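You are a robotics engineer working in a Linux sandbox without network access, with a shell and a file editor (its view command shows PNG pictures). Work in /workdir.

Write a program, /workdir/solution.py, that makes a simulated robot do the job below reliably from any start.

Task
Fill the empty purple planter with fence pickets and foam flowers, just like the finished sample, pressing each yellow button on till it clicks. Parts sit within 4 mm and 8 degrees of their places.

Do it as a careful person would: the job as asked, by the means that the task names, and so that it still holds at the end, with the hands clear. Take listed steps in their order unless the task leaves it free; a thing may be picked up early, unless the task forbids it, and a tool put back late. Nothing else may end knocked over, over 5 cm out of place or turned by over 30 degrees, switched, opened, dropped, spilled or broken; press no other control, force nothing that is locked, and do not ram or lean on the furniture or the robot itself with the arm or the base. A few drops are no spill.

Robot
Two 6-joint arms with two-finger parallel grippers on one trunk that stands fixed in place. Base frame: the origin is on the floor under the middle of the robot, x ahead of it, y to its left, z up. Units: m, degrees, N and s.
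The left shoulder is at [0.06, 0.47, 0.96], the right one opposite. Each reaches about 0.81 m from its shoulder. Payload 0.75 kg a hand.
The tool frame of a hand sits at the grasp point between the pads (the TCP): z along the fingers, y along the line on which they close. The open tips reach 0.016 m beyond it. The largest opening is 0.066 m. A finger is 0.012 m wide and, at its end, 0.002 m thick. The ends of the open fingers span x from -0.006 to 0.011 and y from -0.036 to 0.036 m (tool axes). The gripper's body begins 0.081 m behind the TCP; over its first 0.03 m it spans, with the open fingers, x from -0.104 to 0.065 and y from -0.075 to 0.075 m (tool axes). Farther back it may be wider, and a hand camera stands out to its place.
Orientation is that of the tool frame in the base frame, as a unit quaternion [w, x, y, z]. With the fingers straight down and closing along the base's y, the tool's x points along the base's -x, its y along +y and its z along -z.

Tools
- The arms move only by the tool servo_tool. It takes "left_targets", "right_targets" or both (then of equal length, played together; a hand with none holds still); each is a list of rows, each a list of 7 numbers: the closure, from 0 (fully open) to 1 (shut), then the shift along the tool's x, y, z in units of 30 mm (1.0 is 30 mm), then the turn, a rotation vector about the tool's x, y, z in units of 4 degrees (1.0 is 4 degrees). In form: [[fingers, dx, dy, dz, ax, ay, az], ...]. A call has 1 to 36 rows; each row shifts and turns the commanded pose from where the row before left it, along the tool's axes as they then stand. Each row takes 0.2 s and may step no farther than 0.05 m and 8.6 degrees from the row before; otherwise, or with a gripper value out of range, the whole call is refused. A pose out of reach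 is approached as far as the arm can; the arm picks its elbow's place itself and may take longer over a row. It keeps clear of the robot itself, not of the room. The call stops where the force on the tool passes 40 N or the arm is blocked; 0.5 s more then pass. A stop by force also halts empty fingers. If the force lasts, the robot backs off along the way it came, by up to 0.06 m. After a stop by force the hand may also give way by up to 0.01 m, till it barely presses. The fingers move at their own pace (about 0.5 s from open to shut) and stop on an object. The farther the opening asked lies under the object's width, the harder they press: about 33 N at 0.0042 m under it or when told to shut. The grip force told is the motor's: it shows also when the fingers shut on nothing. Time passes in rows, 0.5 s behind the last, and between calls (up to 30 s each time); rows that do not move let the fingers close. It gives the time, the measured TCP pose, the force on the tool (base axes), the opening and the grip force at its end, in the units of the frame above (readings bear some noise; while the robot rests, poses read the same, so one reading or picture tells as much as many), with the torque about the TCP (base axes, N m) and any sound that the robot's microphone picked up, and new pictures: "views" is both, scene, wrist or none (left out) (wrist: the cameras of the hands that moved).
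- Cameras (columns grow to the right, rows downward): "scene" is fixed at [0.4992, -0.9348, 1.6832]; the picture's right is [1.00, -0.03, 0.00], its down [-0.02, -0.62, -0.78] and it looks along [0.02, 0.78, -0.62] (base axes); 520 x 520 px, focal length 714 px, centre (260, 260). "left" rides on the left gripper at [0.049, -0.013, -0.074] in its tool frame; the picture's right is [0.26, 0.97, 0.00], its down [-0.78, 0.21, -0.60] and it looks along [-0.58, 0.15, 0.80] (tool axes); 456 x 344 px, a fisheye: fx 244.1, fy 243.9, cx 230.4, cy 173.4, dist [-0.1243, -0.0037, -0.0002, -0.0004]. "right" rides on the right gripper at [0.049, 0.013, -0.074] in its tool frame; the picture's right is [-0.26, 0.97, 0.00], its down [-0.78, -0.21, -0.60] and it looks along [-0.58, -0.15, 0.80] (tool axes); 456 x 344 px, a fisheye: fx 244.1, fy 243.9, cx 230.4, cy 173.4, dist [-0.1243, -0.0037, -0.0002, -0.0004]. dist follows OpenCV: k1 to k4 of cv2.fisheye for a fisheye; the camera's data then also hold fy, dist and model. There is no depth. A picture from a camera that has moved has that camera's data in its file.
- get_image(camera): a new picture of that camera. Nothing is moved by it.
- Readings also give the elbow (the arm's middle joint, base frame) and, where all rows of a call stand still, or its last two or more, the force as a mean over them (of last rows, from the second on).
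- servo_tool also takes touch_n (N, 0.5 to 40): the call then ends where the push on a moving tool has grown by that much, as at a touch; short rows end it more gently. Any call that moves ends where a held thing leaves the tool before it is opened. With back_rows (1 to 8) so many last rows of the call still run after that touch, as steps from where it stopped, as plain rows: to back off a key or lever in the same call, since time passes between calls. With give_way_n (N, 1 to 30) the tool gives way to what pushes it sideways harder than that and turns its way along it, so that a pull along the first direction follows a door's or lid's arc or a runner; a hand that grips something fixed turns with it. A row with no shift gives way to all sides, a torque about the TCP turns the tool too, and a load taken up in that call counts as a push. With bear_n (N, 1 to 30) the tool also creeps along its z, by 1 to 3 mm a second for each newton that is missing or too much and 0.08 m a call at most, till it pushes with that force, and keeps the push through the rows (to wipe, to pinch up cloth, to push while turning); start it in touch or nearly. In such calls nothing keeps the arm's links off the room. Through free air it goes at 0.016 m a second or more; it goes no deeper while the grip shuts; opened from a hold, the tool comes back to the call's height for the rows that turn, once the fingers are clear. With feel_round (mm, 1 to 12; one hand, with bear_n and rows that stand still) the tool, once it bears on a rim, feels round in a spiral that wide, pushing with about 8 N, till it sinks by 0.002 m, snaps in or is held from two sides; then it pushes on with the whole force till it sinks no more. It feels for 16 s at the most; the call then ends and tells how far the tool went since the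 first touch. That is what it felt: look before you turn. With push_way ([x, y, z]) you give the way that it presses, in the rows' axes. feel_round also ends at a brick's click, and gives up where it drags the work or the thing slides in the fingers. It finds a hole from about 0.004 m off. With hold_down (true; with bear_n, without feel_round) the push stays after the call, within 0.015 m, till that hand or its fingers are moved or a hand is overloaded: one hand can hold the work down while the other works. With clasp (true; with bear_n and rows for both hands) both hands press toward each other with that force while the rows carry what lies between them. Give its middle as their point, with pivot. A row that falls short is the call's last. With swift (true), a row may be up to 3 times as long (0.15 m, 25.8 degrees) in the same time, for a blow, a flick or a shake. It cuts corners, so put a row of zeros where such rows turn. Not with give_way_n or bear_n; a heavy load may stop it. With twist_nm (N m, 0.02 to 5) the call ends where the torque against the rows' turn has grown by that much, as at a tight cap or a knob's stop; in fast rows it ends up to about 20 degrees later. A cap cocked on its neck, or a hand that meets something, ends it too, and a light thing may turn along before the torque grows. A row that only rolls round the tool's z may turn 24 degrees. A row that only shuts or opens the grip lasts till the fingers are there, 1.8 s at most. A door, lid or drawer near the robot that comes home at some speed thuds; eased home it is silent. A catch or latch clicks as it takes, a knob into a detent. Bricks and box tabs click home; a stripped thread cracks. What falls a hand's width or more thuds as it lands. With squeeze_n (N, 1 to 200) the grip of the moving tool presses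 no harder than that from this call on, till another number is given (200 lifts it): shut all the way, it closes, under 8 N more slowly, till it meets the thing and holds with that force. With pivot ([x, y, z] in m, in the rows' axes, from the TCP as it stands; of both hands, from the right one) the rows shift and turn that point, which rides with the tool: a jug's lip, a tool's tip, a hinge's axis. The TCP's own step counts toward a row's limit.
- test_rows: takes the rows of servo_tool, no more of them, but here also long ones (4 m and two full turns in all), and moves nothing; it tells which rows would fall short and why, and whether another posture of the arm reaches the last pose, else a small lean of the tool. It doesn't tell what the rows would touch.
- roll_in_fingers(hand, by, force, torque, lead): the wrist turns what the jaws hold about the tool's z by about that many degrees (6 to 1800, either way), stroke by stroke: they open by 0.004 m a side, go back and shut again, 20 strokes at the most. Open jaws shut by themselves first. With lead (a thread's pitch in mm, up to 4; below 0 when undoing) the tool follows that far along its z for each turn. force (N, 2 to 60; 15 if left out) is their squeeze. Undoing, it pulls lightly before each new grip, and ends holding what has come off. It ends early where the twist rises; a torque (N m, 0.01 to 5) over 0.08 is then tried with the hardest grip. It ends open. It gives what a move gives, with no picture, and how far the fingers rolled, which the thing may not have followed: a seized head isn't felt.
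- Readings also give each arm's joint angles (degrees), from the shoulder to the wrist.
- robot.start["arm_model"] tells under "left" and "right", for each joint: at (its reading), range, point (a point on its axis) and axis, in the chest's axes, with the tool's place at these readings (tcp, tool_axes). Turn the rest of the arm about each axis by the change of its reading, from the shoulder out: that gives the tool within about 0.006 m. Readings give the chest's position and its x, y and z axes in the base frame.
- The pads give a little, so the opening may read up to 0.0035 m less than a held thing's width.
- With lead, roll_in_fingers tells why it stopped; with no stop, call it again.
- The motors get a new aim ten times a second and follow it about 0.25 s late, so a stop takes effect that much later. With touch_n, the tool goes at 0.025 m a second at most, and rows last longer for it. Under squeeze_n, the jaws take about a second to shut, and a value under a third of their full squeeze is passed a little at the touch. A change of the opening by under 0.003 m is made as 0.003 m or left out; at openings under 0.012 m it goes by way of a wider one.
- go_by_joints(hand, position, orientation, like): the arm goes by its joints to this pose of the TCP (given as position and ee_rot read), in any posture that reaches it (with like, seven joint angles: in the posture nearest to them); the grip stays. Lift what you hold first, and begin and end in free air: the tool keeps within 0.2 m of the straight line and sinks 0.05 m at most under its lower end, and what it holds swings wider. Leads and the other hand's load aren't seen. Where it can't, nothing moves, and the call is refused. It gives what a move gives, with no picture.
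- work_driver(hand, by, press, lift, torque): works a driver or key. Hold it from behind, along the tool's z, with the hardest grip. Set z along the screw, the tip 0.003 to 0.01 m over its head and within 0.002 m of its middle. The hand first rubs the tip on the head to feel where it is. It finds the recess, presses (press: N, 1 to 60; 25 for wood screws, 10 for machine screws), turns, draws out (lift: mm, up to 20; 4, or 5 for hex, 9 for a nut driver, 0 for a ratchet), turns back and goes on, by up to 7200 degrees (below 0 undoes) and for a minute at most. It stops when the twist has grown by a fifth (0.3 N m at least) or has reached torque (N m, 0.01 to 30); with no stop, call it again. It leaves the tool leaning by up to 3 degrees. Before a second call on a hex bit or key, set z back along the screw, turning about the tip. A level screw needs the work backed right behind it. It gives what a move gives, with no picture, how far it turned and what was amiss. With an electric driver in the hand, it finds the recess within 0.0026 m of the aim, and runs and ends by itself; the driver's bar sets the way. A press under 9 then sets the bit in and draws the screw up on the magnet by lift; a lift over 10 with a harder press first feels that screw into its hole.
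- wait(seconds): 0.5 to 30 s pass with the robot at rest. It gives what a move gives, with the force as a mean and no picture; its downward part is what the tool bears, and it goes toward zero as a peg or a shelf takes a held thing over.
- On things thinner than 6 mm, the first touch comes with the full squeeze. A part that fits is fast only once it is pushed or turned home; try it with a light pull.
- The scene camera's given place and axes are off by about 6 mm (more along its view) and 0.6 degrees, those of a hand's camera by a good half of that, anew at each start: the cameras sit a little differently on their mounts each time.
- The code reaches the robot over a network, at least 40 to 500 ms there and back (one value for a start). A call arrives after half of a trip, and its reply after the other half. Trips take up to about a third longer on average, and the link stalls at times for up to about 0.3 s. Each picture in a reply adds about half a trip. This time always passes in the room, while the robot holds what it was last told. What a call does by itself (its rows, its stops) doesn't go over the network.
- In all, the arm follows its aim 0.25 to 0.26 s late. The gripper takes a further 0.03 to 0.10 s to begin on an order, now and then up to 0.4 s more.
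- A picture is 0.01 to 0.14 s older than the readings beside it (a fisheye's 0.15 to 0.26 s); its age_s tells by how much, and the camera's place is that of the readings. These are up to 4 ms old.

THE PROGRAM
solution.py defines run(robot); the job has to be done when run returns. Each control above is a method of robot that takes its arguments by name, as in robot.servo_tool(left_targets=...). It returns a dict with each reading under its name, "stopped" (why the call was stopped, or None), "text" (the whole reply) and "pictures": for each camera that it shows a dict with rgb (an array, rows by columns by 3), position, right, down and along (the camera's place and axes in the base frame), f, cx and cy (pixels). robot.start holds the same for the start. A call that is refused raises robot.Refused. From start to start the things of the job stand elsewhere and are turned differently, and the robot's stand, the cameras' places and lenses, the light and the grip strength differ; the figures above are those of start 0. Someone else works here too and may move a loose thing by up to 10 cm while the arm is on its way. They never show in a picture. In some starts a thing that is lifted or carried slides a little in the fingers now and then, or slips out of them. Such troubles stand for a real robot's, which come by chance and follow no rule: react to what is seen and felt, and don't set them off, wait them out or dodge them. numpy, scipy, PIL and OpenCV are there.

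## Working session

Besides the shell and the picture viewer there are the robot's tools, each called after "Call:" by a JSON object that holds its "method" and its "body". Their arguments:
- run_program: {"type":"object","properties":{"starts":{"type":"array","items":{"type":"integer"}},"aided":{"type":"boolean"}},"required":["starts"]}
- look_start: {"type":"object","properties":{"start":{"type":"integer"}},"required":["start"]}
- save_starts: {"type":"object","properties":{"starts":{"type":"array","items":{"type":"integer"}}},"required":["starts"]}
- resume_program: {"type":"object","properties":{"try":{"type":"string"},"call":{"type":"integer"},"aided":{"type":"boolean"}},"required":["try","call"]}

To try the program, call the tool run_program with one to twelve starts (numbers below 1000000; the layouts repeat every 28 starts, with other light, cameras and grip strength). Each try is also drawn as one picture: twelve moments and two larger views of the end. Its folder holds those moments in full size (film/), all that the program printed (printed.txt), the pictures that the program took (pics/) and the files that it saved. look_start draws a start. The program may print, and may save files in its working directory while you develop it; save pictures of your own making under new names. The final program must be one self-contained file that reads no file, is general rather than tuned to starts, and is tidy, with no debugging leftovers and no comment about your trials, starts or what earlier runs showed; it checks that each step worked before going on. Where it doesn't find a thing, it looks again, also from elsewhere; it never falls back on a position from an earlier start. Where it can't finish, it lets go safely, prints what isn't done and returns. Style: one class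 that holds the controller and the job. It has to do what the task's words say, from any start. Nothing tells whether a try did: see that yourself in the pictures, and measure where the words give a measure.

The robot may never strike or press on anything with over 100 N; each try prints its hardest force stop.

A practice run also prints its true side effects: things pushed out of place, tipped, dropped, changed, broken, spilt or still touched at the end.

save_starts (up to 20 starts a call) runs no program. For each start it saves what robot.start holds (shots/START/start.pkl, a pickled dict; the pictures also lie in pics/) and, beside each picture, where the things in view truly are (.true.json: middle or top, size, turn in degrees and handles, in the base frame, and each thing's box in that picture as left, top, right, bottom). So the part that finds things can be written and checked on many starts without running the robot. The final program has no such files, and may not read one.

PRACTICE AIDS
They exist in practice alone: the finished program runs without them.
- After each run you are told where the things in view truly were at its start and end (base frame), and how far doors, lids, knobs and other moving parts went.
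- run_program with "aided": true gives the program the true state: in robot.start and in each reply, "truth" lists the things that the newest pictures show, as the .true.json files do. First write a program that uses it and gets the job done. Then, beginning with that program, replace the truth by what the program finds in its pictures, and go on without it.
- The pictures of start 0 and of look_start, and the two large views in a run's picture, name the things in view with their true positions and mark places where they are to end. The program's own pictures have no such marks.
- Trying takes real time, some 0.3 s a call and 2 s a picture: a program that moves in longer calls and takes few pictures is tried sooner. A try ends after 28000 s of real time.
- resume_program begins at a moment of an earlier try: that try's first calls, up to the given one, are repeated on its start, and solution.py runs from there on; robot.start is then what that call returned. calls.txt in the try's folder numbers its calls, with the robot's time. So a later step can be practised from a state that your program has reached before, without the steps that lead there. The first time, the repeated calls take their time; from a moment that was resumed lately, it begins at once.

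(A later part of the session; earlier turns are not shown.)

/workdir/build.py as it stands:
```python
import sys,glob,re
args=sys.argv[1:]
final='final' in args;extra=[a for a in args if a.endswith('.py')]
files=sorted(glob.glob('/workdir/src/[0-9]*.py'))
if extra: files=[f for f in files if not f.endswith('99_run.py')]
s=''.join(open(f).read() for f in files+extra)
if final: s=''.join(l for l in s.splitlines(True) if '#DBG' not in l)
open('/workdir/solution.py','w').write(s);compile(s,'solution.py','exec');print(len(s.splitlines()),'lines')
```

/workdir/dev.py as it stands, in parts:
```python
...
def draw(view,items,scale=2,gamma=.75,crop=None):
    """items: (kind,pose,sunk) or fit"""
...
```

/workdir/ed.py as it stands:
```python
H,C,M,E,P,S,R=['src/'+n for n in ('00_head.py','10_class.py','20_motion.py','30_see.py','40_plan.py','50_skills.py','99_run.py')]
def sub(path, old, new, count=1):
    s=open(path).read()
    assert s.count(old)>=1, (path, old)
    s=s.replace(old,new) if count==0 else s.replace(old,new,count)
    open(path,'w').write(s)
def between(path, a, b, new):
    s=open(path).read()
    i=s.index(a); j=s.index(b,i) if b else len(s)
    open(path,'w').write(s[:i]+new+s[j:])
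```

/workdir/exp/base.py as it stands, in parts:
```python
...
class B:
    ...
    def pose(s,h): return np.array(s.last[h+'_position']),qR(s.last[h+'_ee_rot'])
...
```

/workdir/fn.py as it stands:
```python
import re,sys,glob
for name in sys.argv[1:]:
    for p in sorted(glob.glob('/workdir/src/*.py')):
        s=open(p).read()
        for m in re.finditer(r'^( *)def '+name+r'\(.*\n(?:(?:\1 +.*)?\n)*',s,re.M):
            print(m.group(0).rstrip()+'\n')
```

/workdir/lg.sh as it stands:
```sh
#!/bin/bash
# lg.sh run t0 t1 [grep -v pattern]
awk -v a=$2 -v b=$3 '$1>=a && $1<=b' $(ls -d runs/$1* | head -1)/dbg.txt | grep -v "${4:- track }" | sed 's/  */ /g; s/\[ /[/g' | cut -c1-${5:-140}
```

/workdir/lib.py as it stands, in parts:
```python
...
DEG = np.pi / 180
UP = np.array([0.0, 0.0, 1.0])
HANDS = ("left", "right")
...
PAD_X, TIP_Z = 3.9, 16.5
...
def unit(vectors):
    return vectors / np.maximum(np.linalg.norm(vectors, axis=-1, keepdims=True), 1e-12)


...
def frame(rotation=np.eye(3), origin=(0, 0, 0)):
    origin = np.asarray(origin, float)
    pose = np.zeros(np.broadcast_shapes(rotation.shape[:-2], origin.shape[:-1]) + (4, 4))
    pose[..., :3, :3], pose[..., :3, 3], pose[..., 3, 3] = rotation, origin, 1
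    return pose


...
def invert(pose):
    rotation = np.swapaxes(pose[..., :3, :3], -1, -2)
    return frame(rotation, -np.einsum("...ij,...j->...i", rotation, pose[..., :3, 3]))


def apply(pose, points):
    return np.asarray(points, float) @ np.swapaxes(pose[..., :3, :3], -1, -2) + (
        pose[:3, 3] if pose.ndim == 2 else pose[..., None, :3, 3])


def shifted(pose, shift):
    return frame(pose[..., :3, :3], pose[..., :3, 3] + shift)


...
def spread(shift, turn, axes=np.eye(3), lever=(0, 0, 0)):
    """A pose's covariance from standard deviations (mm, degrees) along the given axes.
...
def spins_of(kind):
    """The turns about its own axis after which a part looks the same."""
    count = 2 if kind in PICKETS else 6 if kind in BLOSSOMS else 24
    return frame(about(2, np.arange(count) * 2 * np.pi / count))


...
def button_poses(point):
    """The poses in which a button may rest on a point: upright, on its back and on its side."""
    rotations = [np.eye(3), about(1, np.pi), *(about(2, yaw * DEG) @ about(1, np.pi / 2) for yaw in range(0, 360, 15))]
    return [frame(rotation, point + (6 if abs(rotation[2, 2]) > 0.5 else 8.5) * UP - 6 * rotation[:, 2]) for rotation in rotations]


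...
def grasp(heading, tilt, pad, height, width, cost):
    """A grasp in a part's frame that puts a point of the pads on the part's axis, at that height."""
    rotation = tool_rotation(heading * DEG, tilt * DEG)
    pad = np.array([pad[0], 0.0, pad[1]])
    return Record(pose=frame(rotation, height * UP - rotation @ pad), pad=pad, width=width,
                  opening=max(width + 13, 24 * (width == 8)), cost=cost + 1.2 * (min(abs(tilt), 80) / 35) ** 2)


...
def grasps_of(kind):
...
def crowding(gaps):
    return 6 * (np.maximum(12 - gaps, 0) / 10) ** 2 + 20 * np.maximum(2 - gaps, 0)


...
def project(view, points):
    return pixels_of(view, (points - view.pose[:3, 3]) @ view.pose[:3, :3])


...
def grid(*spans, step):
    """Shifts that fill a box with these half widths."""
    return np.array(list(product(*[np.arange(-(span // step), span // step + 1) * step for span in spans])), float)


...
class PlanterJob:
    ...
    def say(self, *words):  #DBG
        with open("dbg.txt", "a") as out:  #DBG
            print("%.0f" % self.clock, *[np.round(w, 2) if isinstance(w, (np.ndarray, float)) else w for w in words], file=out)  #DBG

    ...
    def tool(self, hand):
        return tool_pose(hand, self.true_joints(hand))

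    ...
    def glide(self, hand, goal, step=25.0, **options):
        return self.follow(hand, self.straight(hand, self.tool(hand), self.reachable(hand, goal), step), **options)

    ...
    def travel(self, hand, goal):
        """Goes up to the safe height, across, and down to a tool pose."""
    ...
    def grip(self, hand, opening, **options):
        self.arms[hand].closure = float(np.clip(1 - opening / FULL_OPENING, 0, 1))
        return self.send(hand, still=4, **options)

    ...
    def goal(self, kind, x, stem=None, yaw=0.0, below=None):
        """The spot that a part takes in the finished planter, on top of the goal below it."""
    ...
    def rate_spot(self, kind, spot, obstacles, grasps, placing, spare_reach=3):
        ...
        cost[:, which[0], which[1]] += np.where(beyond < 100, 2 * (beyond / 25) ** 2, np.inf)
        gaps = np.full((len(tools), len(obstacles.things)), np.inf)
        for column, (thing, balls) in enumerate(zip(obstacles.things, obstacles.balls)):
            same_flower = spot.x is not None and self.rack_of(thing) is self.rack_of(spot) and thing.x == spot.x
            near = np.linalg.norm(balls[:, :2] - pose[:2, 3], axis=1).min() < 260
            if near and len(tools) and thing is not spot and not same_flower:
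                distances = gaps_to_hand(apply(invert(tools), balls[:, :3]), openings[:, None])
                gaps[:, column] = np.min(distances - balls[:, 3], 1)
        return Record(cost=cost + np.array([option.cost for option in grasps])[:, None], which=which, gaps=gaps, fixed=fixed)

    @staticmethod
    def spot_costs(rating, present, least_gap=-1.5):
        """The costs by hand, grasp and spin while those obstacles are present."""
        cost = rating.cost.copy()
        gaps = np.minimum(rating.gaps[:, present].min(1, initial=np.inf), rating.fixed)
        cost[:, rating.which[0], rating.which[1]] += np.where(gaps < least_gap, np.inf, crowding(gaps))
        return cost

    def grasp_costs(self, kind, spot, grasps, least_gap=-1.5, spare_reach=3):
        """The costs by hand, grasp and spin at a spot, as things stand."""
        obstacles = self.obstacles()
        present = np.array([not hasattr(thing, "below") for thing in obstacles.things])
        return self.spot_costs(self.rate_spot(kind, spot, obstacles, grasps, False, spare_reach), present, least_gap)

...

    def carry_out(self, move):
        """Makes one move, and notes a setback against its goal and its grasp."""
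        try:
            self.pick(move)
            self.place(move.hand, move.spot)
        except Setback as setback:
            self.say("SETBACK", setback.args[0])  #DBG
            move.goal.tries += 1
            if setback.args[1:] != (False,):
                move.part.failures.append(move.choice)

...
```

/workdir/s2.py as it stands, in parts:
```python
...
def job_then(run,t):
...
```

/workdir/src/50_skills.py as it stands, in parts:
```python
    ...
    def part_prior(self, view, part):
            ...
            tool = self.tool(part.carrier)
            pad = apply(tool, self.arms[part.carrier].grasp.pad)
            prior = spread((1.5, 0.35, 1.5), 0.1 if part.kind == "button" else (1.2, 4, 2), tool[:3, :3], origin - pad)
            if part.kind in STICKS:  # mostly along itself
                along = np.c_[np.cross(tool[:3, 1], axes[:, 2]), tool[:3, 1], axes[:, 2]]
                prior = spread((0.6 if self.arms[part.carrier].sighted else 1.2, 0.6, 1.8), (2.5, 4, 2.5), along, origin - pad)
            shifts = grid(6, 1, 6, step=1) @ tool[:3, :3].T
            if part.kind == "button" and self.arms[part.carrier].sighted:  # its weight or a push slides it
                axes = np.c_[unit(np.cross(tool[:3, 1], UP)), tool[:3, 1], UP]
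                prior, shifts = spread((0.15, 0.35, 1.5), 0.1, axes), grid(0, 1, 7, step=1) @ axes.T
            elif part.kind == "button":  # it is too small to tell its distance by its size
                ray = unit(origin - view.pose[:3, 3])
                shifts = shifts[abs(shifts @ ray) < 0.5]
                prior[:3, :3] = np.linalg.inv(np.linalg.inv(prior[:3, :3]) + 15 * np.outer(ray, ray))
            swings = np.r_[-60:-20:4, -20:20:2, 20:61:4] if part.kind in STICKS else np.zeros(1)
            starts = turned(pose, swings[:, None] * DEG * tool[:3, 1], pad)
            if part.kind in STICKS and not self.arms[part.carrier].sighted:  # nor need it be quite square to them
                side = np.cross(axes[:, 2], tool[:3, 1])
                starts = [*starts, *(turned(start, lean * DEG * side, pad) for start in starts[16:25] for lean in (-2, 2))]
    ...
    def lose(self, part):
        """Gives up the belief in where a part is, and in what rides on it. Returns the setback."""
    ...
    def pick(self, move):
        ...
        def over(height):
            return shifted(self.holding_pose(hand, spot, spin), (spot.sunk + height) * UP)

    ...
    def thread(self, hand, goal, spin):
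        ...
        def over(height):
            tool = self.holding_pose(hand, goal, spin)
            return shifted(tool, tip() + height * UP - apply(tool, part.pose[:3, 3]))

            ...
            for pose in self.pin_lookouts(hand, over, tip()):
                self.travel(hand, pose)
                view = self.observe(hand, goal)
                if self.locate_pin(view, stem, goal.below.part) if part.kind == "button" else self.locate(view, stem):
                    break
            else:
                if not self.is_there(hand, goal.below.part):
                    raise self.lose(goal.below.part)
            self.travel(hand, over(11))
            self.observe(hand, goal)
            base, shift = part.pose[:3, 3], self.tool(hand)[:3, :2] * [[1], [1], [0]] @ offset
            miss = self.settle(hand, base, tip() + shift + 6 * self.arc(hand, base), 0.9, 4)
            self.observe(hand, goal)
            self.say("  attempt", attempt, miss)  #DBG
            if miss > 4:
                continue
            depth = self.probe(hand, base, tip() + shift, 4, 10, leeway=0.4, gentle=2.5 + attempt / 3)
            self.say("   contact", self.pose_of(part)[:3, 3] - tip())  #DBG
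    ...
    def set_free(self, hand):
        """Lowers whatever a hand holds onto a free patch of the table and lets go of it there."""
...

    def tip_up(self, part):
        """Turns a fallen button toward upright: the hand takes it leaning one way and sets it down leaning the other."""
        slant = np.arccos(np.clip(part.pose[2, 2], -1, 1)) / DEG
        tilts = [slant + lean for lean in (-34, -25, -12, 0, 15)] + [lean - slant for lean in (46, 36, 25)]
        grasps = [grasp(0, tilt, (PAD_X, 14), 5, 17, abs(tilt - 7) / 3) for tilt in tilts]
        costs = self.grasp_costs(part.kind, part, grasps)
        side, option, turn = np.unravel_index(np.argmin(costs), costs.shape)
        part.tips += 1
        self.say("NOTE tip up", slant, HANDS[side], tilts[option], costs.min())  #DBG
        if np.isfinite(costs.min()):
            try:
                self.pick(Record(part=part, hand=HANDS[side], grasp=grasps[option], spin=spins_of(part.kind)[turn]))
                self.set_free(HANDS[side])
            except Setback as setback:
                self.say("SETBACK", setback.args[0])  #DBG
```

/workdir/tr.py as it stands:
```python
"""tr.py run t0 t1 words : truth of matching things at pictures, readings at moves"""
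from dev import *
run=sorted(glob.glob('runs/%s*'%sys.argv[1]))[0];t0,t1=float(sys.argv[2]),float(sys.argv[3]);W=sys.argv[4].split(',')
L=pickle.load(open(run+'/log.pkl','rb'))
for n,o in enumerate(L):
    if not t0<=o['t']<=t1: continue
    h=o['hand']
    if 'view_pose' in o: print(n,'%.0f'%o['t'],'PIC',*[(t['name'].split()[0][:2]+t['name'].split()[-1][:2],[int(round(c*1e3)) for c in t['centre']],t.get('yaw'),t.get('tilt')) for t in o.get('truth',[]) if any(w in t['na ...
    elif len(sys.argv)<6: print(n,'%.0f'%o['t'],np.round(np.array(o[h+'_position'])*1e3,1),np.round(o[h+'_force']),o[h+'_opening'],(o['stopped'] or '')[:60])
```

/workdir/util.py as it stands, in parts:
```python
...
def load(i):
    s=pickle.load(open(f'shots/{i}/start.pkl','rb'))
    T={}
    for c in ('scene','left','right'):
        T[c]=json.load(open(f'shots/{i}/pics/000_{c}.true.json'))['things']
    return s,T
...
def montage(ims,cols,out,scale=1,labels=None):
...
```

```bash
cd /workdir && cat > /tmp/e.py <<'E'
from ed import *
sub(S,'''                axes = np.c_[unit(np.cross(tool[:3, 1], UP)), tool[:3, 1], UP]
                prior, shifts = spread((0.15, 0.35, 1.5), 0.1, axes), grid(0, 1, 7, step=1) @ axes.T
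''','''                along = np.c_[unit(np.cross(tool[:3, 1], UP)), tool[:3, 1], UP]
                prior, shifts = spread((0.15, 0.35, 1.5), 0.1, along), grid(0, 1, 7, step=1) @ along.T
''')
sub(P,'''        return Record(cost=cost + np.array([option.cost for option in grasps])[:, None], which=which, gaps=gaps, fixed=fixed)
''','''        fallen = spot.carrier is None and getattr(spot, "last_seen", None) is not None  # worth brushing past other parts
        return Record(cost=cost + np.array([option.cost for option in grasps])[:, None], which=which, gaps=gaps,
                      fixed=fixed, leeway=5.0 * fallen)
''')
sub(P,'''        gaps = np.minimum(rating.gaps[:, present].min(1, initial=np.inf), rating.fixed)
        cost[:, rating.which[0], rating.which[1]] += np.where(gaps < least_gap, np.inf, crowding(gaps))
''','''        gaps = rating.gaps[:, present].min(1, initial=np.inf)
        blocked = np.minimum(gaps + rating.leeway, rating.fixed) < least_gap
        cost[:, rating.which[0], rating.which[1]] += np.where(blocked, np.inf, crowding(np.minimum(gaps, rating.fixed)))
''')
between(S,'    def tip_up(self, part):','    def carry_out(','''    def tip_up(self, part):
        """Turns a fallen button toward upright: the hand takes it leaning one way and sets it down leaning the other."""
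        lying, slant = part.pose, np.arccos(np.clip(part.pose[2, 2], -1, 1)) / DEG
        tilts = [slant + lean for lean in (-34, -25, -12, 0, 15)] + [lean - slant for lean in (46, 36, 25)]
        grasps = [grasp(0, tilt, (PAD_X, 14), 5, 17, abs(tilt - 7) / 3) for tilt in tilts]
        costs = self.grasp_costs(part.kind, part, grasps)
        if costs.min() > 80:  # it is hemmed in: any grasp will do to bring it into the open
            part.pose, grasps = frame(origin=apply(lying, 6 * UP) - 6 * UP), grasps_of(part.kind)
            costs = self.grasp_costs(part.kind, part, grasps)
        side, option, turn = np.unravel_index(np.argmin(costs), costs.shape)
        chosen = grasps[option]
        chosen.pose, part.pose = invert(lying) @ part.pose @ spins_of(part.kind)[turn] @ chosen.pose, lying
        part.tips += 1
        self.say("NOTE tip up", slant, HANDS[side], option, len(grasps), costs.min())  #DBG
        if np.isfinite(costs.min()):
            try:
                self.pick(Record(part=part, hand=HANDS[side], grasp=chosen, spin=np.eye(4)))
                self.set_free(HANDS[side])
            except Setback as setback:
                self.say("SETBACK", setback.args[0])  #DBG

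''')
E
PYTHONPATH=.:$PYTHONPATH python3 /tmp/e.py; grep -n -B2 "^def grasps_of" src/*.py; grep -n "last_seen" src/*.py | cut -c1-160; cat button_hook.py
```

```text
src/00_head.py-309-
src/00_head.py-310-@lru_cache(None)
src/00_head.py:311:def grasps_of(kind):
src/30_see.py:85:                      failures=[], searches=0, tips=0, last_seen=None)
src/30_see.py:189:        if part.searches % 2 == 0 and part.last_seen is not None:
src/30_see.py:190:            point, hand = part.last_seen * (1, 1, 0) + TABLE * UP, HANDS[int(part.last_seen[1] < 0)]
src/30_see.py:208:            way = 0 if part.last_seen is None else np.linalg.norm((ends.mean(0) - part.last_seen)[:2])
src/40_plan.py:95:        fallen = spot.carrier is None and getattr(spot, "last_seen", None) is not None  # worth brushing past other parts
src/50_skills.py:82:        part.last_seen = self.pose_of(part)[:3, 3]


def run(robot):
    job = PlanterJob(robot)
    rng = np.random.default_rng(int(robot.start["left_position"][0] * 1e4))
    def truth():
        got = robot.get_image(camera="scene").get("truth") or []
        job.say("TRUTH", *[(np.round(np.array(t["centre"]) * 1000, 1), t.get("yaw"), t.get("tilt")) for t in got if "button" in t["name"]])
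    try:
        job.survey()
        for cycle in range(5):
            part = [p for p in job.spare_parts() if p.kind == "button" and p.pose is not None and is_upright(p.pose)][0]
            grasps = grasps_of("button")
            costs = job.grasp_costs("button", part, grasps)
            side, option, turn = np.unravel_index(np.argmin(costs), costs.shape)
            hand = HANDS[side]
            job.say("CYCLE", cycle)
            try:
                job.pick(Record(part=part, hand=hand, grasp=grasps[option], spin=spins_of("button")[turn]))
                point = np.r_[job.free_patches(45)[rng.integers(2)], TABLE + rng.uniform(90, 150)]
                pose = frame(tool_rotation(np.arctan2(*(point - SHOULDERS[hand])[1::-1]) + rng.uniform(-.8, .8), rng.uniform(55, 75) * DEG), point)
                job.travel(hand, pose)
                job.grip(hand, 40)
                job.lose(part)
                for _ in range(6):
                    while part.pose is None and part.searches < 4:
                        job.search(part)
                    job.say("BELIEF", None if part.pose is None else apply(part.pose, 6 * UP), None if part.pose is None else part.pose[:3, 2])
                    if part.pose is None or is_upright(part.pose):
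                        break
                    job.tip_up(part)
            except Setback as trouble:
                job.say("SETBACK", trouble.args[0])
    except Exception:
        traceback.print_exc()
    job.finish()
    pickle.dump(job.log, open("log.pkl", "wb"))
    pickle.dump(dict(robot.start), open("start.pkl", "wb"))Traceback (most recent call last):
  File "/tmp/e.py", line 18, in <module>
    between(S,'    def tip_up(self, part):','    def carry_out(','''    def tip_up(self, part):
    ~~~~~~~^^^^^^^^^^^^^^^^^^^^^^^^^^^^^^^^^^^^^^^^^^^^^^^^^^^^^^^^^^^^^^^^^^^^^^^^^^^^^^^^^^^^
            """Turns a fallen button toward upright: the hand takes it leaning one way and sets it down leaning the other."""
            ^^^^^^^^^^^^^^^^^^^^^^^^^^^^^^^^^^^^^^^^^^^^^^^^^^^^^^^^^^^^^^^^^^^^^^^^^^^^^^^^^^^^^^^^^^^^^^^^^^^^^^^^^^^^^^^^^
    ...<18 lines>...
    
    
    ''')
    ^^^^
  File "/workdir/ed.py", line 9, in between
    i=s.index(a); j=s.index(b,i) if b else len(s)
                    ~~~~~~~^^^^^
ValueError: substring not found
```

```bash
cd /workdir && tail -8 src/50_skills.py | cut -c1-100; head -5 src/99_run.py; cat > /tmp/e.py <<'E'
from ed import *
between(S,'    def tip_up(self, part):',None,'''    def tip_up(self, part):
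        """Turns a fallen button toward upright: the hand takes it leaning one way and sets it down leaning the other."""
        lying, slant = part.pose, np.arccos(np.clip(part.pose[2, 2], -1, 1)) / DEG
        tilts = [slant + lean for lean in (-34, -25, -12, 0, 15)] + [lean - slant for lean in (46, 36, 25)]
        grasps = [grasp(0, tilt, (PAD_X, 14), 5, 17, abs(tilt - 7) / 3) for tilt in tilts]
        costs = self.grasp_costs(part.kind, part, grasps)
        if costs.min() > 80:  # it is hemmed in: any grasp will do to bring it into the open
            part.pose, grasps = frame(origin=apply(lying, 6 * UP) - 7.5 * UP), grasps_of(part.kind)
            costs = self.grasp_costs(part.kind, part, grasps)
        side, option, turn = np.unravel_index(np.argmin(costs), costs.shape)
        chosen = Record(**vars(grasps[option]))
        chosen.pose, part.pose = invert(lying) @ part.pose @ spins_of(part.kind)[turn] @ chosen.pose, lying
        part.tips += 1
        self.say("NOTE tip up", slant, HANDS[side], option, len(grasps), costs.min())  #DBG
        if np.isfinite(costs.min()):
            try:
                self.pick(Record(part=part, hand=HANDS[side], grasp=chosen, spin=np.eye(4)))
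                self.set_free(HANDS[side])
            except Setback as setback:
                self.say("SETBACK", setback.args[0])  #DBG

''')
E
PYTHONPATH=.:$PYTHONPATH python3 /tmp/e.py; python3 build.py; cat > /tmp/a.py <<'E'
from s2 import *
j=job_then('037_start250',800)
for pt in ([482.3,18.7,796],[482,-25,796],[458,25,796],[490,0,796],[467,-229,782]):
    p=Record(kind='button',carrier=None,x=None,sunk=0,pose=button_poses(np.array(pt,float))[0],last_seen=1)
    c=j.grasp_costs('button',p,grasps_of('button'))
    print(pt,np.isfinite(c).sum(),c.min((1,2)))
E
PYTHONPATH=.:$PYTHONPATH python3 /tmp/a.py
```

```text
        part.tips += 1
        self.say("NOTE tip up", slant, HANDS[side], tilts[option], costs.min())  #DBG
        if np.isfinite(costs.min()):
            try:
                self.pick(Record(part=part, hand=HANDS[side], grasp=grasps[option], spin=spins_of(pa
                self.set_free(HANDS[side])
            except Setback as setback:
                self.say("SETBACK", setback.args[0])  #DBG

    # ------------------------------------------------------------ the job

    def carry_out(self, move):
        """Makes one move, and notes a setback against its goal and its grasp."""
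2316 lines
[482.3, 18.7, 796] 17 [  inf 117.4]
[482, -25, 796] 0 [inf inf]
[458, 25, 796] 32 [114.46  45.85]
[490, 0, 796] 20 [171.64 114.16]
[467, -229, 782] 113 [  inf 15.94]
```

```bash
cd /workdir && cp -r src src_037 && cat > /tmp/e.py <<'E'
from ed import *
sub(S,'''            self.travel(hand, over(11))
''','''            if part.kind == "button" and not hasattr(goal, "dropped"):  #DBG HOOK
                goal.dropped = True  #DBG HOOK
                self.glide(hand, shifted(self.tool(hand), np.r_[np.random.uniform(-14, 14, 2), 0]))  #DBG HOOK
                self.say("NOTE DROP")  #DBG HOOK
                self.grip(hand, 26)  #DBG HOOK
                raise self.lose(part)  #DBG HOOK
            self.travel(hand, over(11))
''')
E
PYTHONPATH=.:$PYTHONPATH python3 /tmp/e.py; python3 build.py
```

```text
2322 lines
```

Call:
{"method": "run_program", "body": {"starts": [251,253,255], "aided": true}}

```text
start 251: the program ran to its end; ended at 2354 s after 1263 calls; force stops 0; side effects: none; picture: runs/038_start251/film.png
truly, at the start (base frame, m): doll planter middle [0.42, 0.049, 0.778], turned -94.0 degrees; short fence picket middle [0.444, -0.181, 0.816], turned -94.0 degrees; tall fence picket middle [0.44, -0.225, 0.828], turned -94.0 degrees; tall fence picket middle [0.449, -0.091, 0.828], turned -94.0 degrees; short fence picket middle [0.447, -0.136, 0.816], turned -94.0 degrees; medium flower stem middle [0.406, -0.156, 0.81], turned -94.0 degrees; foam blossom middle [0.304, -0.072, 0.764], turned -3.0 degrees; tall flower stem middle [0.403, -0.211, 0.823], turned -94.0 degrees; foam blossom middle [0.276, 0.087, 0.764], turned 159.0 degrees; short flower stem middle [0.41, -0.101, 0.799], turned -94.0 degrees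; foam blossom middle [0.32, -0.004, 0.764], turned -8.0 degrees; flower button middle [0.345, -0.231, 0.766], turned -38.0 degrees; flower button middle [0.346, 0.103, 0.766], turned -9.0 degrees; flower button middle [0.505, 0.074, 0.766], turned 146.0 degrees; stick holder middle [0.428, -0.157, 0.771], turned -94.0 degrees; sample planter middle [0.386, 0.323, 0.829], turned -110.0 degrees
truly, at the end (base frame, m): doll planter middle [0.421, 0.046, 0.778], turned -97.0 degrees; short fence picket middle [0.437, -0.024, 0.822], turned -97.0 degrees; tall fence picket middle [0.442, 0.021, 0.834], turned 83.0 degrees; tall fence picket middle [0.448, 0.066, 0.834], turned -98.0 degrees; short fence picket middle [0.455, 0.11, 0.822], turned -97.0 degrees; medium flower stem middle [0.414, 0.104, 0.82], turned -32.0 degrees; foam blossom middle [0.412, 0.105, 0.857], turned 85.0 degrees; tall flower stem middle [0.409, 0.048, 0.832], turned -112.0 degrees; foam blossom middle [0.41, 0.047, 0.881], turned 144.0 degrees; foam blossom middle [0.402, -0.008, 0.834], turned 21.0 degrees; flower button middle [0.33, -0.047, 0.766], turned -61.0 degrees; flower button middle [0.397, 0.114, 0.864], turned -16.0 degrees; flower button middle [0.403, -0.008, 0.844], turned -121.0 degrees; sample planter middle [0.386, 0.323, 0.829], turned -110.0 degrees; foam strip middle [0.583, 0.47, 0.761], turned -95.0 degrees; foam strip middle [0.579, 0.415, 0.761], turned -91.0 degrees
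truly, parts that move: glue gun trigger slides from 0 (shut) to 10 (open) mm: -0 at the start, -0 to -0 on the way, -0 at the end; punch lever turns from 0 (shut) to 20 (open) degrees: -0 at the start, -0 to -0 on the way, -0 at the end; punch ram slides from 0 (shut) to 22 (open) mm: 22 at the start, 22 to 22 on the way, 22 at the end; punch catch drawer slides from 0 (shut) to 62 (open) mm: 0 at the start, 0 to 0 on the way, 0 at the end; right desk drawer slides from 0 (shut) to 320 (open) mm: 0 at the start, 0 to 0 on the way, 0 at the end
Not done: the button at -55 mm along the planter.
Not done: the button at +0 mm along the planter.

start 253: the program ran to its end; ended at 1211 s after 759 calls; force stops 0; side effects: none; picture: runs/038_start253/film.png
truly, at the start (base frame, m): doll planter middle [0.332, 0.041, 0.778], turned 171.0 degrees; short fence picket middle [0.467, -0.158, 0.816], turned -90.0 degrees; tall fence picket middle [0.466, -0.203, 0.828], turned -90.0 degrees; tall fence picket middle [0.466, -0.068, 0.828], turned -90.0 degrees; short fence picket middle [0.467, -0.113, 0.816], turned -90.0 degrees; medium flower stem middle [0.428, -0.135, 0.81], turned -90.0 degrees; foam blossom middle [0.347, -0.149, 0.764], turned 78.0 degrees; tall flower stem middle [0.428, -0.19, 0.823], turned -90.0 degrees; foam blossom middle [0.433, 0.164, 0.764], turned 105.0 degrees; short flower stem middle [0.428, -0.08, 0.799], turned -90.0 degrees; foam blossom middle [0.349, 0.141, 0.764], turned 49.0 degrees; flower button middle [0.347, -0.048, 0.766], turned -169.0 degrees; flower button middle [0.288, 0.139, 0.766], turned 70.0 degrees; sample planter middle [0.421, 0.357, 0.829], turned -90.0 degrees; punch lever middle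 [0.617, 0.235, 0.847], turned to -0.0 degrees (shut 0.0, open 20.0); glue dish middle [0.57, 0.105, 0.771], turned -90.0 degrees
truly, at the end (base frame, m): doll planter middle [0.332, 0.041, 0.778], turned 171.0 degrees; short fence picket middle [0.262, 0.029, 0.822], turned -9.0 degrees; tall fence picket middle [0.35, 0.012, 0.834], turned -9.0 degrees; tall fence picket middle [0.306, 0.023, 0.834], turned -10.0 degrees; short fence picket middle [0.395, 0.008, 0.822], turned -9.0 degrees; foam blossom middle [0.387, 0.045, 0.856], turned 171.0 degrees; tall flower stem middle [0.333, 0.053, 0.832], turned -55.0 degrees; foam blossom middle [0.333, 0.052, 0.881], turned 170.0 degrees; foam blossom middle [0.281, 0.06, 0.836], turned 49.0 degrees; flower button middle [0.388, 0.045, 0.866], turned 128.0 degrees; flower button middle [0.287, 0.043, 0.841], turned 104.0 degrees; flower button middle [0.333, 0.053, 0.891], turned 159.0 degrees; sample planter middle [0.421, 0.357, 0.829], turned -90.0 degrees; foam strip middle [0.575, 0.41, 0.761], turned -87.0 degrees
truly, parts that move: punch lever turns from 0 (shut) to 20 (open) degrees: -0 at the start, -0 to -0 on the way, -0 at the end; glue gun switch slides from 0 (shut) to 9 (open) mm: 0 at the start, 0 to 0 on the way, 0 at the end; glue gun trigger slides from 0 (shut) to 10 (open) mm: -0 at the start, -0 to -0 on the way, -0 at the end; punch ram slides from 0 (shut) to 22 (open) mm: 22 at the start, 22 to 22 on the way, 22 at the end; right desk drawer slides from 0 (shut) to 320 (open) mm: 0 at the start, 0 to 0 on the way, 0 at the end; punch catch drawer slides from 0 (shut) to 62 (open) mm: 0 at the start, 0 to 0 on the way, 0 at the end
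Not done: the button at +55 mm along the planter.

start 255: the program ran to its end; ended at 1432 s after 1002 calls; force stops 0; side effects: none; picture: runs/038_start255/film.png
truly, at the start (base frame, m): doll planter middle [0.452, 0.106, 0.778], turned -80.0 degrees; short fence picket middle [0.475, -0.171, 0.816], turned -89.0 degrees; tall fence picket middle [0.475, -0.216, 0.828], turned -89.0 degrees; tall fence picket middle [0.473, -0.081, 0.828], turned -89.0 degrees; short fence picket middle [0.475, -0.126, 0.816], turned -89.0 degrees; medium flower stem middle [0.436, -0.149, 0.81], turned -89.0 degrees; foam blossom middle [0.335, -0.12, 0.764], turned 158.0 degrees; tall flower stem middle [0.437, -0.204, 0.823], turned -89.0 degrees; foam blossom middle [0.284, 0.059, 0.764], turned -63.0 degrees; short flower stem middle [0.435, -0.094, 0.799], turned -89.0 degrees; foam blossom middle [0.319, 0.279, 0.764], turned 146.0 degrees; flower button middle [0.32, 0.133, 0.766], turned 55.0 degrees; flower button middle [0.368, 0.058, 0.766], turned 13.0 degrees; flower button middle [0.351, 0.173, 0.766], turned -59.0 degrees; sample planter middle [0.447, 0.338, 0.829], turned -83.0 degrees; glue dish middle [0.57, 0.105, 0.771], turned -90.0 degrees
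truly, at the end (base frame, m): doll planter middle [0.451, 0.106, 0.778], turned -80.0 degrees; short fence picket middle [0.487, 0.043, 0.822], turned -80.0 degrees; tall fence picket middle [0.479, 0.088, 0.834], turned -80.0 degrees; tall fence picket middle [0.469, 0.132, 0.834], turned -80.0 degrees; short fence picket middle [0.463, 0.176, 0.822], turned -80.0 degrees; medium flower stem middle [0.43, 0.157, 0.819], turned -22.0 degrees; foam blossom middle [0.43, 0.157, 0.856], turned -139.0 degrees; tall flower stem middle [0.44, 0.104, 0.832], turned -23.0 degrees; foam blossom middle [0.44, 0.104, 0.881], turned -18.0 degrees; foam blossom middle [0.449, 0.048, 0.834], turned 102.0 degrees; flower button middle [0.44, 0.104, 0.891], turned -172.0 degrees; sample planter middle [0.447, 0.338, 0.829], turned -83.0 degrees; foam strip middle [0.579, 0.465, 0.761], turned -91.0 degrees; foam strip middle [0.575, 0.41, 0.761], turned -87.0 degrees
truly, parts that move: glue gun trigger slides from 0 (shut) to 10 (open) mm: -0 at the start, -0 to -0 on the way, -0 at the end; punch lever turns from 0 (shut) to 20 (open) degrees: -0 at the start, -0 to -0 on the way, -0 at the end; punch catch drawer slides from 0 (shut) to 62 (open) mm: 0 at the start, 0 to 0 on the way, 0 at the end; punch ram slides from 0 (shut) to 22 (open) mm: 22 at the start, 22 to 22 on the way, 22 at the end; right desk drawer slides from 0 (shut) to 320 (open) mm: 0 at the start, 0 to 0 on the way, 0 at the end
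Not done: the button at -55 mm along the planter.
```

```bash
cd /workdir && for s in 251 253 255; do echo == $s; grep "DROP\|FOUND\|attitude\|tip up\|set free\|SETBACK\|PLAN b\|snap\|thud" runs/038_start$s/dbg.txt | awk '/DROP/{f=1} f' | cut -c1-120 | head -48; done
```

```text
== 251
870 NOTE DROP
872 SETBACK the button is not where it should be
893 FOUND button [394.03 115.63 863.94] 60.38 None 45.48
898 FOUND button [499.    77.72 765.87] 0.01 None 6.96
966 FOUND button [393.62 115.95 864.06] 41.1 None 45.02
1117 SETBACK the short stem is not where it should be
1154 FOUND short stem [398.93  -5.89 808.13] 1.65 55 47.5
1219 PLAN bbu+55:R10/17=10 tst+0:R25/4=11 obl+0:L0/42=11 bbu+0:L36/17=36
1252 NOTE DROP
1255 SETBACK the button is not where it should be
1275 FOUND button [429.42 -40.63 803.95] 97.05 None 19.02
1304 NOTE attitude 0 [0.83 0.58 0.83]
1304 PLAN bbu+55:L36/17=36 bbu-55:R42/17=46 tst+0:R25/4=11 obl+0:L0/42=11
1329 SETBACK the button has moved
1329 PLAN bbu+55:L42/17=34 bbu-55:R42/17=47 tst+0:R25/4=11 obl+0:L0/42=11
1376    >> heard: snap
1384 PLAN bbu-55:R42/17=53 tst+0:R25/4=11 obl+0:L0/42=11
1444 SETBACK the button doesn't go on
1444 NOTE set free [330.75 -67.92 782.3 ] 35.0 6.99
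1480 FOUND button [327.39 -60.01 765.75] 0.02 None 44.44
1509 NOTE attitude 1 [0.76 0.97 0.97]
1509 NOTE tip up 180.0 right 0 8 53.47
1529 NOTE set free [329.84 -64.34 784.66] 35.0 111.0
1566 FOUND button [320.33 -45.16 765.8 ] 0.03 None 40.31
1595 NOTE attitude 1 [0.77 0.92 0.92]
1595 NOTE tip up 180.0 right 0 8 52.77
1614 NOTE set free [329.94 -64.12 784.39] 35.0 111.0
1650 FOUND button [322.55 -41.73 765.79] 0.05 None 39.01
1679 NOTE attitude 1 [0.8  0.99 0.99]
1679 NOTE tip up 180.0 right 0 8 53.03
1706 NOTE set free [330.09 -64.85 784.85] 35.0 111.0
1742 FOUND button [324.26 -45.42 765.8 ] 0.04 None 41.74
1771 NOTE attitude 1 [0.76 1.03 1.03]
1771 NOTE tip up 180.0 right 0 8 52.83
1793 NOTE set free [329.95 -64.06 784.53] 35.0 111.0
1829 FOUND button [327.97 -43.44 765.92] 0.05 None 42.54
1860 NOTE attitude 1 [0.82 1.   1.  ]
1860 NOTE tip up 180.0 right 0 8 53.08
1882 NOTE set free [329.84 -64.24 783.82] 35.0 111.0
1918 FOUND button [324.42 -44.98 765.89] 0.03 None 42.51
1948 NOTE attitude 1 [0.8  0.94 0.94]
1948 NOTE tip up 180.0 right 0 8 52.87
1972 NOTE set free [329.54 -62.99 783.51] 35.0 111.0
2009 FOUND button [324.69 -40.44 765.83] 0.07 None 41.84
2033 NOTE attitude 1 [0.82 1.02 1.02]
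2033 NOTE tip up 180.0 right 0 8 53.24
2058 NOTE set free [329.9  -63.95 785.26] 35.0 111.0
2093 FOUND button [324.36 -43.95 765.73] 0.02 None 44.28
== 253
532 NOTE DROP
534 SETBACK the button is not where it should be
553 FOUND button [288.18  46.89 839.92] 91.39 None 10.13
622 FOUND button [288.6   43.86 841.25] 20.15 None 18.5
627 FOUND button [290.16  44.26 839.64] 93.19 None 15.49
722 PLAN bbu-55:R31/17=12 tst+0:R18/4=11 obl+0:L0/42=11 bbu+0:R36/17=13
760 NOTE DROP
763 SETBACK the button is not where it should be
791 FOUND button [378.31  51.77 865.91] 18.11 None 50.15
796 FOUND button [288.59  43.1  842.33] 57.05 None 15.14
861 FOUND button [378.84  51.64 866.08] 19.45 None 49.26
866 FOUND button [287.46  42.92 841.64] 51.15 None 12.21
909 FOUND button [377.69  51.25 865.93] 3.86 -55 50.56
909 PLAN bbu-55:L0/17=10 tst+0:R18/4=11 obl+0:L0/42=11 bbu+0:R36/17=13
950    >> heard: snap
1074 PLAN bbu+0:R36/17=13
1114 NOTE DROP
1116 SETBACK the button is not where it should be
1144 FOUND button [334.8   51.9  892.64] 2.06 0 60.89
1144 PLAN bbu+0:L0/17=10
1189    >> heard: snap
== 255
812 NOTE DROP
814 SETBACK the button is not where it should be
834 FOUND button [450.36  48.19 845.54] 0.53 55 65.16
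883 PLAN bbu+0:L0/17=10 bbu+55:R25/17=12 bbu-55:L10/17=10
912 NOTE DROP
914 SETBACK the button is not where it should be
932 FOUND button [448.46 108.97 893.6 ] 3.1 0 22.47
932 PLAN bbu+55:R25/17=12 bbu+0:L10/17=10 bbu-55:L10/17=10
958 SETBACK the button is not where it should be
985 FOUND button [457.02  86.15 804.6 ] 100.41 None 10.41
990 FOUND button [450.95 111.64 891.74] 5.32 0 7.17
990 PLAN bbu+55:L25/17=14 bbu+0:L0/17=10 bbu-55:L10/17=10
1062    >> heard: snap
1068 PLAN bbu+0:L0/17=10 bbu-55:L10/17=10
1073 SETBACK the button is not where it should be
1093 FOUND button [457.52  85.32 805.29] 47.91 None 17.06
1098 FOUND button [352.07 172.9  765.96] 0.01 None 7.29
1158 FOUND button [456.41  83.42 805.87] 102.49 None 11.32
1163 FOUND button [351.5  173.66 765.97] 0.02 None 7.26
1203 FOUND button [353.23 172.54 766.01] 0.01 None 7.51
1206 PLAN bbu-55:L10/17=10
1234 NOTE DROP
1235 SETBACK the button is not where it should be
1254 FOUND button [261.25 210.6  765.91] 0.02 None 6.7
1284 NOTE attitude 4 [0.73 0.57 0.93]
1284 NOTE tip up 90.0 left 5 8 19.63
1307 NOTE set free [338.34 104.5  777.24] 34.0 10.0
1336 FOUND button [342.29 107.99 765.68] 0.05 None 47.24
1373 NOTE attitude 0 [0.97 0.84 0.97]
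1373 PLAN bbu+0:L0/17=10
1412    >> heard: snap
```

```bash
cd /workdir && python3 fn.py best_shift colour_share evidence free_patches find_on_table bulk_of | cut -c1-170; ./lg.sh 038_start251 1075 1120 probe | cut -c1-150 | head -40
```

```text
def best_shift(view, kind, pose, shifts, screens=(), sunk=0):
    """Shifts a thing so that its edges lie best on its colour's borders.

    The score is the mean contrast there; the weight grows with the length of the edges in view."""
    points, directions = edge_points(view, kind, pose, sunk, spacing=4.0)
    every = 1 + len(points) // 150
    points, directions = points[::every], directions[::every]
    if not len(points):
        return Record(pose=pose, score=0.0, weight=0)
    _, normals = edge_normals(view, points, directions)
    pixels = project(view, points + shifts[:, None])
    image, reach = colour_map(view, colour_of(kind)), 2.0 if view.camera in HANDS else 1.4
    contrast = sample(image, pixels - reach * normals) - sample(image, pixels + reach * normals)
    counted = in_picture(view, pixels) & ~hidden(view, points, screens)
    scores = np.sum(contrast * counted, 1) / (0.8 * counted.sum(1) + 0.2 * len(points))
    best = np.argmax(scores - 1e-3 * np.linalg.norm(shifts, axis=1))
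    return Record(pose=shifted(pose, shifts[best]), score=scores[best], weight=every * counted[best].sum())

def colour_share(views, screens, colour, points, caution):
    """How much of a colour the views show at those of the points that are not under one of their screens."""
    total, weights = np.zeros((2, *points.shape[:-1]), np.float32)
    for view, outlines in zip(views, screens):
        pixels, tops = project(view, points), np.zeros(view.rgb.shape[:2], np.float32)
        for outline in sorted(outlines, key=lambda outline: outline[:, 2].max()):
            cv2.fillPoly(tops, [np.int32(project(view, walk(view, outline, 4)[0]))], outline[:, 2].max())
        rays = view.pose[:3, 3] - points
        distances = np.linalg.norm(rays, axis=-1)
        weight = np.minimum(view.focal[0] / distances * (np.maximum(rays[..., 2], 0) / distances) ** 1.5, 1) ** 2
        weight *= in_picture(view, pixels) * (points[..., 2] > sample(tops, pixels) + 1)
        total += weight * sample(colour_map(view, colour), pixels)
        weights += weight
    return total / (weights + caution)

    def evidence(self, views, kind, pose, sunk=0):
        """How much of the outline of a part at about that pose these views bear out."""
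        total = 0.0
        for view in views:
            found = best_shift(view, kind, pose, grid(3, 3, 0, step=1.5), view.fingers, sunk)
            total += (found.score - 0.25) * found.weight
        return total

    def free_patches(self, radius):
        """Points on the table, among the things of the job, with nothing known within that radius."""
        points = grid(200, 400, 0, step=10) + (400, 50, TABLE)
        margins = self.clearance(points)
        patches = []
        for index in np.argsort(abs(points[:, 1]) + 0.5 * abs(points[:, 0] - 320) - np.minimum(margins, radius + 30)):
            if margins[index] > radius and all(np.linalg.norm(points[index, :2] - other) > 60 for other in patches):
                patches.append(points[index, :2])
        return patches[:7]

    def find_on_table(self, views, kind, count, least=0.3):
        """Spots at which parts of a kind lie that are not yet accounted for, the likeliest first."""
        for view in views:
            self.place_camera(view)
        screens = [self.screens(view, racks=True) for view in views]
        spots = []
        for x, y, yaw, score in sightings(views, screens, kind, least):
            self.say("table", kind, x, y, score)  #DBG
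            outside = 0 if self.area is None else -cv2.pointPolygonTest(self.area, (x, y), True)
            way = min(np.linalg.norm(shoulder[:2] - (x, y)) for shoulder in SHOULDERS.values())
            if score < least + np.clip(outside - 20, 0, 55) / 110 or way > 725:  # the clutter beyond may look alike
                continue
            if any(ghost == kind and np.linalg.norm(place - (x, y)) < 14 for ghost, place in self.ghosts):
                continue
            yaws = np.arange(0, 60, 10) * DEG if kind in BLOSSOMS else (yaw, yaw + np.pi) if kind in STICKS else (0,)
            pose = max((lying_pose(kind, x, y, yaw) for yaw in yaws), key=lambda pose: self.evidence(views, kind, pose))
            spots.append(Record(carrier=None, x=None, pose=pose, sunk=0))
            if len(spots) == count:
                break
        return spots

def bulk_of(kind, pose):
    """Balls (x, y, z, radius) that fill a part and whatever it overhangs."""
    top = PARTS[kind][0]
    if kind in PICKETS:
        balls = [(x, 0, z, 3) for x in (-7, 0, 7) for z in np.arange(top - 3 - abs(x), 0, -12)]
    elif kind in STEMS:
        balls = [(0, 0, top - 2, 3)] + [(0, 0, z, 8) for z in np.arange(top - PIN - 4, 0, -11)]
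    elif kind in BLOSSOMS:
        balls = [(x, y, z, 8) for x, y in petal_centres() for z in np.arange(2, min(TABLE - pose[2, 3], 0), -14)]
    else:
        balls = [(0, 0, 4, 9)]
    balls = np.array(balls, float)
    return np.c_[apply(pose, balls[:, :3]), balls[:, 3]]

1080 track 656 right planter True 0.97 123 2.63 [-0.89 -0.71 0.98 0.08 -0.3 0.04]
1080 track 656 right holder True 0.95 102 3.24 [-0.45 0.85 0.41 -0.06 -0.38 -0. ]
1080 track 656 right sample None 0.0 0 [0. 0. 0. 0. 0. 0.]
1080 locate 656 red blossom *0.98/55/0.0 0.98/55/0.0 [1.85 0.67 0.06 0.01 -0.01 2.24]
1084 track 658 right planter True 0.92 153 6.54 [-1.85 -0.32 0.72 -0.34 -0.14 -0.45]
1084 locate 658 red blossom *0.94/112/0.0 0.94/112/0.0 [0.1 0.22 -0.13 -0. 0.25 0.02]
1087 locate 661 red blossom *0.88/128/0.0 0.88/128/0.0 [0.26 0.06 -0.2 0.11 -0.16 -0.09]
1094 at grasp 0.58
1097 opening 38.1
1099 track 670 right planter True 0.93 107 3.51 [-0.34 -0.26 0.13 -0.28 -0.37 -0.3 ]
1099 track 670 right holder True 0.98 46 1.11 [-0.4 0.03 -0.04 -0.18 -0.11 -0.48]
1099 locate 670 red blossom held *0.62/98/0.0 0.78/98/0.0 0.77/97/0.0 [-0.4 0.11 -0.16 0.76 0.92 0.97]
1099 spin 0 0.13
1103 track 672 right planter True 0.94 126 0.67 [-0.45 0.12 0.45 -0.26 0.06 -0.06]
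1103 track 672 right holder True 0.98 97 0.39 [-0.01 0.38 0.36 0.01 -0.09 0.11]
1103 locate 672 red blossom held 0.34/97/0.0 0.65/98/0.0 *0.60/103/0.0 [-1.47 0.86 0.2 0.85 -5.5 0.21]
1103 spin 0 1.36
1103 spin 0 1.36
1108 track 674 right planter None 1.0 17 [0. 0. 0. 0. 0. 0.]
1108 track 674 right holder True 0.97 115 0.76 [0.5 -0.63 -0.17 -0.31 -0.2 -0.05]
1108 track 674 right sample None 0.0 0 [0. 0. 0. 0. 0. 0.]
1108 locate 674 short stem 0.00/0/0.0 0.00/0/0.0 [0. 0. 0. 0. 0. 0.]
1112 track 676 right planter None 0.89 36 [0. 0. 0. 0. 0. 0.]
1112 track 676 right holder True 0.95 62 1.45 [0.25 0.32 1. 0.08 -0.14 -0.19]
1112 track 676 right sample None 0.96 27 [0. 0. 0. 0. 0. 0.]
1112 locate 676 short stem 0.00/0/0.0 0.00/0/0.0 [0. 0. 0. 0. 0. 0.]
1117 track 678 right planter True 0.91 69 2.8 [-1.38 -0.26 0.55 0.01 0.16 0.09]
1117 track 678 right holder True 0.96 82 0.32 [-0.34 0.33 0.67 0.09 -0.38 0.08]
1117 track 678 right sample None 0.92 26 [0. 0. 0. 0. 0. 0.]
1117 locate 678 short stem 0.00/0/0.0 0.00/0/0.0 [0. 0. 0. 0. 0. 0.]
1117 LOST short stem
1117 SETBACK the short stem is not where it should be
1117 spin 5 0.1
1117 spin 2 0.82
1117 spin 0 2.54
1117 spin 0 inf
1117 spin 5 0.1
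1117 spin 0 inf
1117 spin 0 inf
1117 spin 5 0.1
```

```bash
cd /workdir && python3 - <<'E'
from dev import *
ims=[]
for run,t,c in (('038_start251',893,(397,114,864)),('038_start253',553,(287,43,841)),('038_start255',985,(457,86,805)),('038_start251',1275,(429,-40,804))):
    L=pickle.load(open('runs/%s/log.pkl'%run,'rb'))
    P=[o for o in L if 'view_pose' in o and o['t']<=t+.5][-5:]
    for o in P:
        p=o['pictures'][o['camera']]
        v=Record(camera=o['camera'],rgb=p['rgb'].astype(np.float32),focal=np.array([p['f'],p.get('fy',p['f'])]),centre=np.array([p['cx'],p['cy']]),dist=p.get('dist'),pose=o['view_pose'])
        x,y=project(v,np.array(c,float));x=np.clip(x,40,416);y=np.clip(y,30,314)
        ims.append(cv2.resize(draw(v,[],4,crop=(x-40,y-30,x+40,y+30)),(320,240)))
    print([ (t['centre'],t.get('tilt')) for t in P[-1]['truth'] if 'button' in t['name']])
util.montage(ims,5,'v/a.png')
E
```

```text
[([0.345, -0.231, 0.766], 0), ([0.398, 0.113, 0.864], 10), ([0.505, 0.074, 0.766], 0)]
[([0.347, -0.048, 0.766], 0), ([0.287, 0.044, 0.842], 14), ([0.631, -0.185, 0.766], 0)]
[([0.449, 0.112, 0.891], 0), ([0.455, 0.085, 0.802], 180), ([0.351, 0.173, 0.766], 0)]
[([0.434, -0.04, 0.803], 136), ([0.397, 0.114, 0.864], 11), ([0.505, 0.074, 0.766], 0)]
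```

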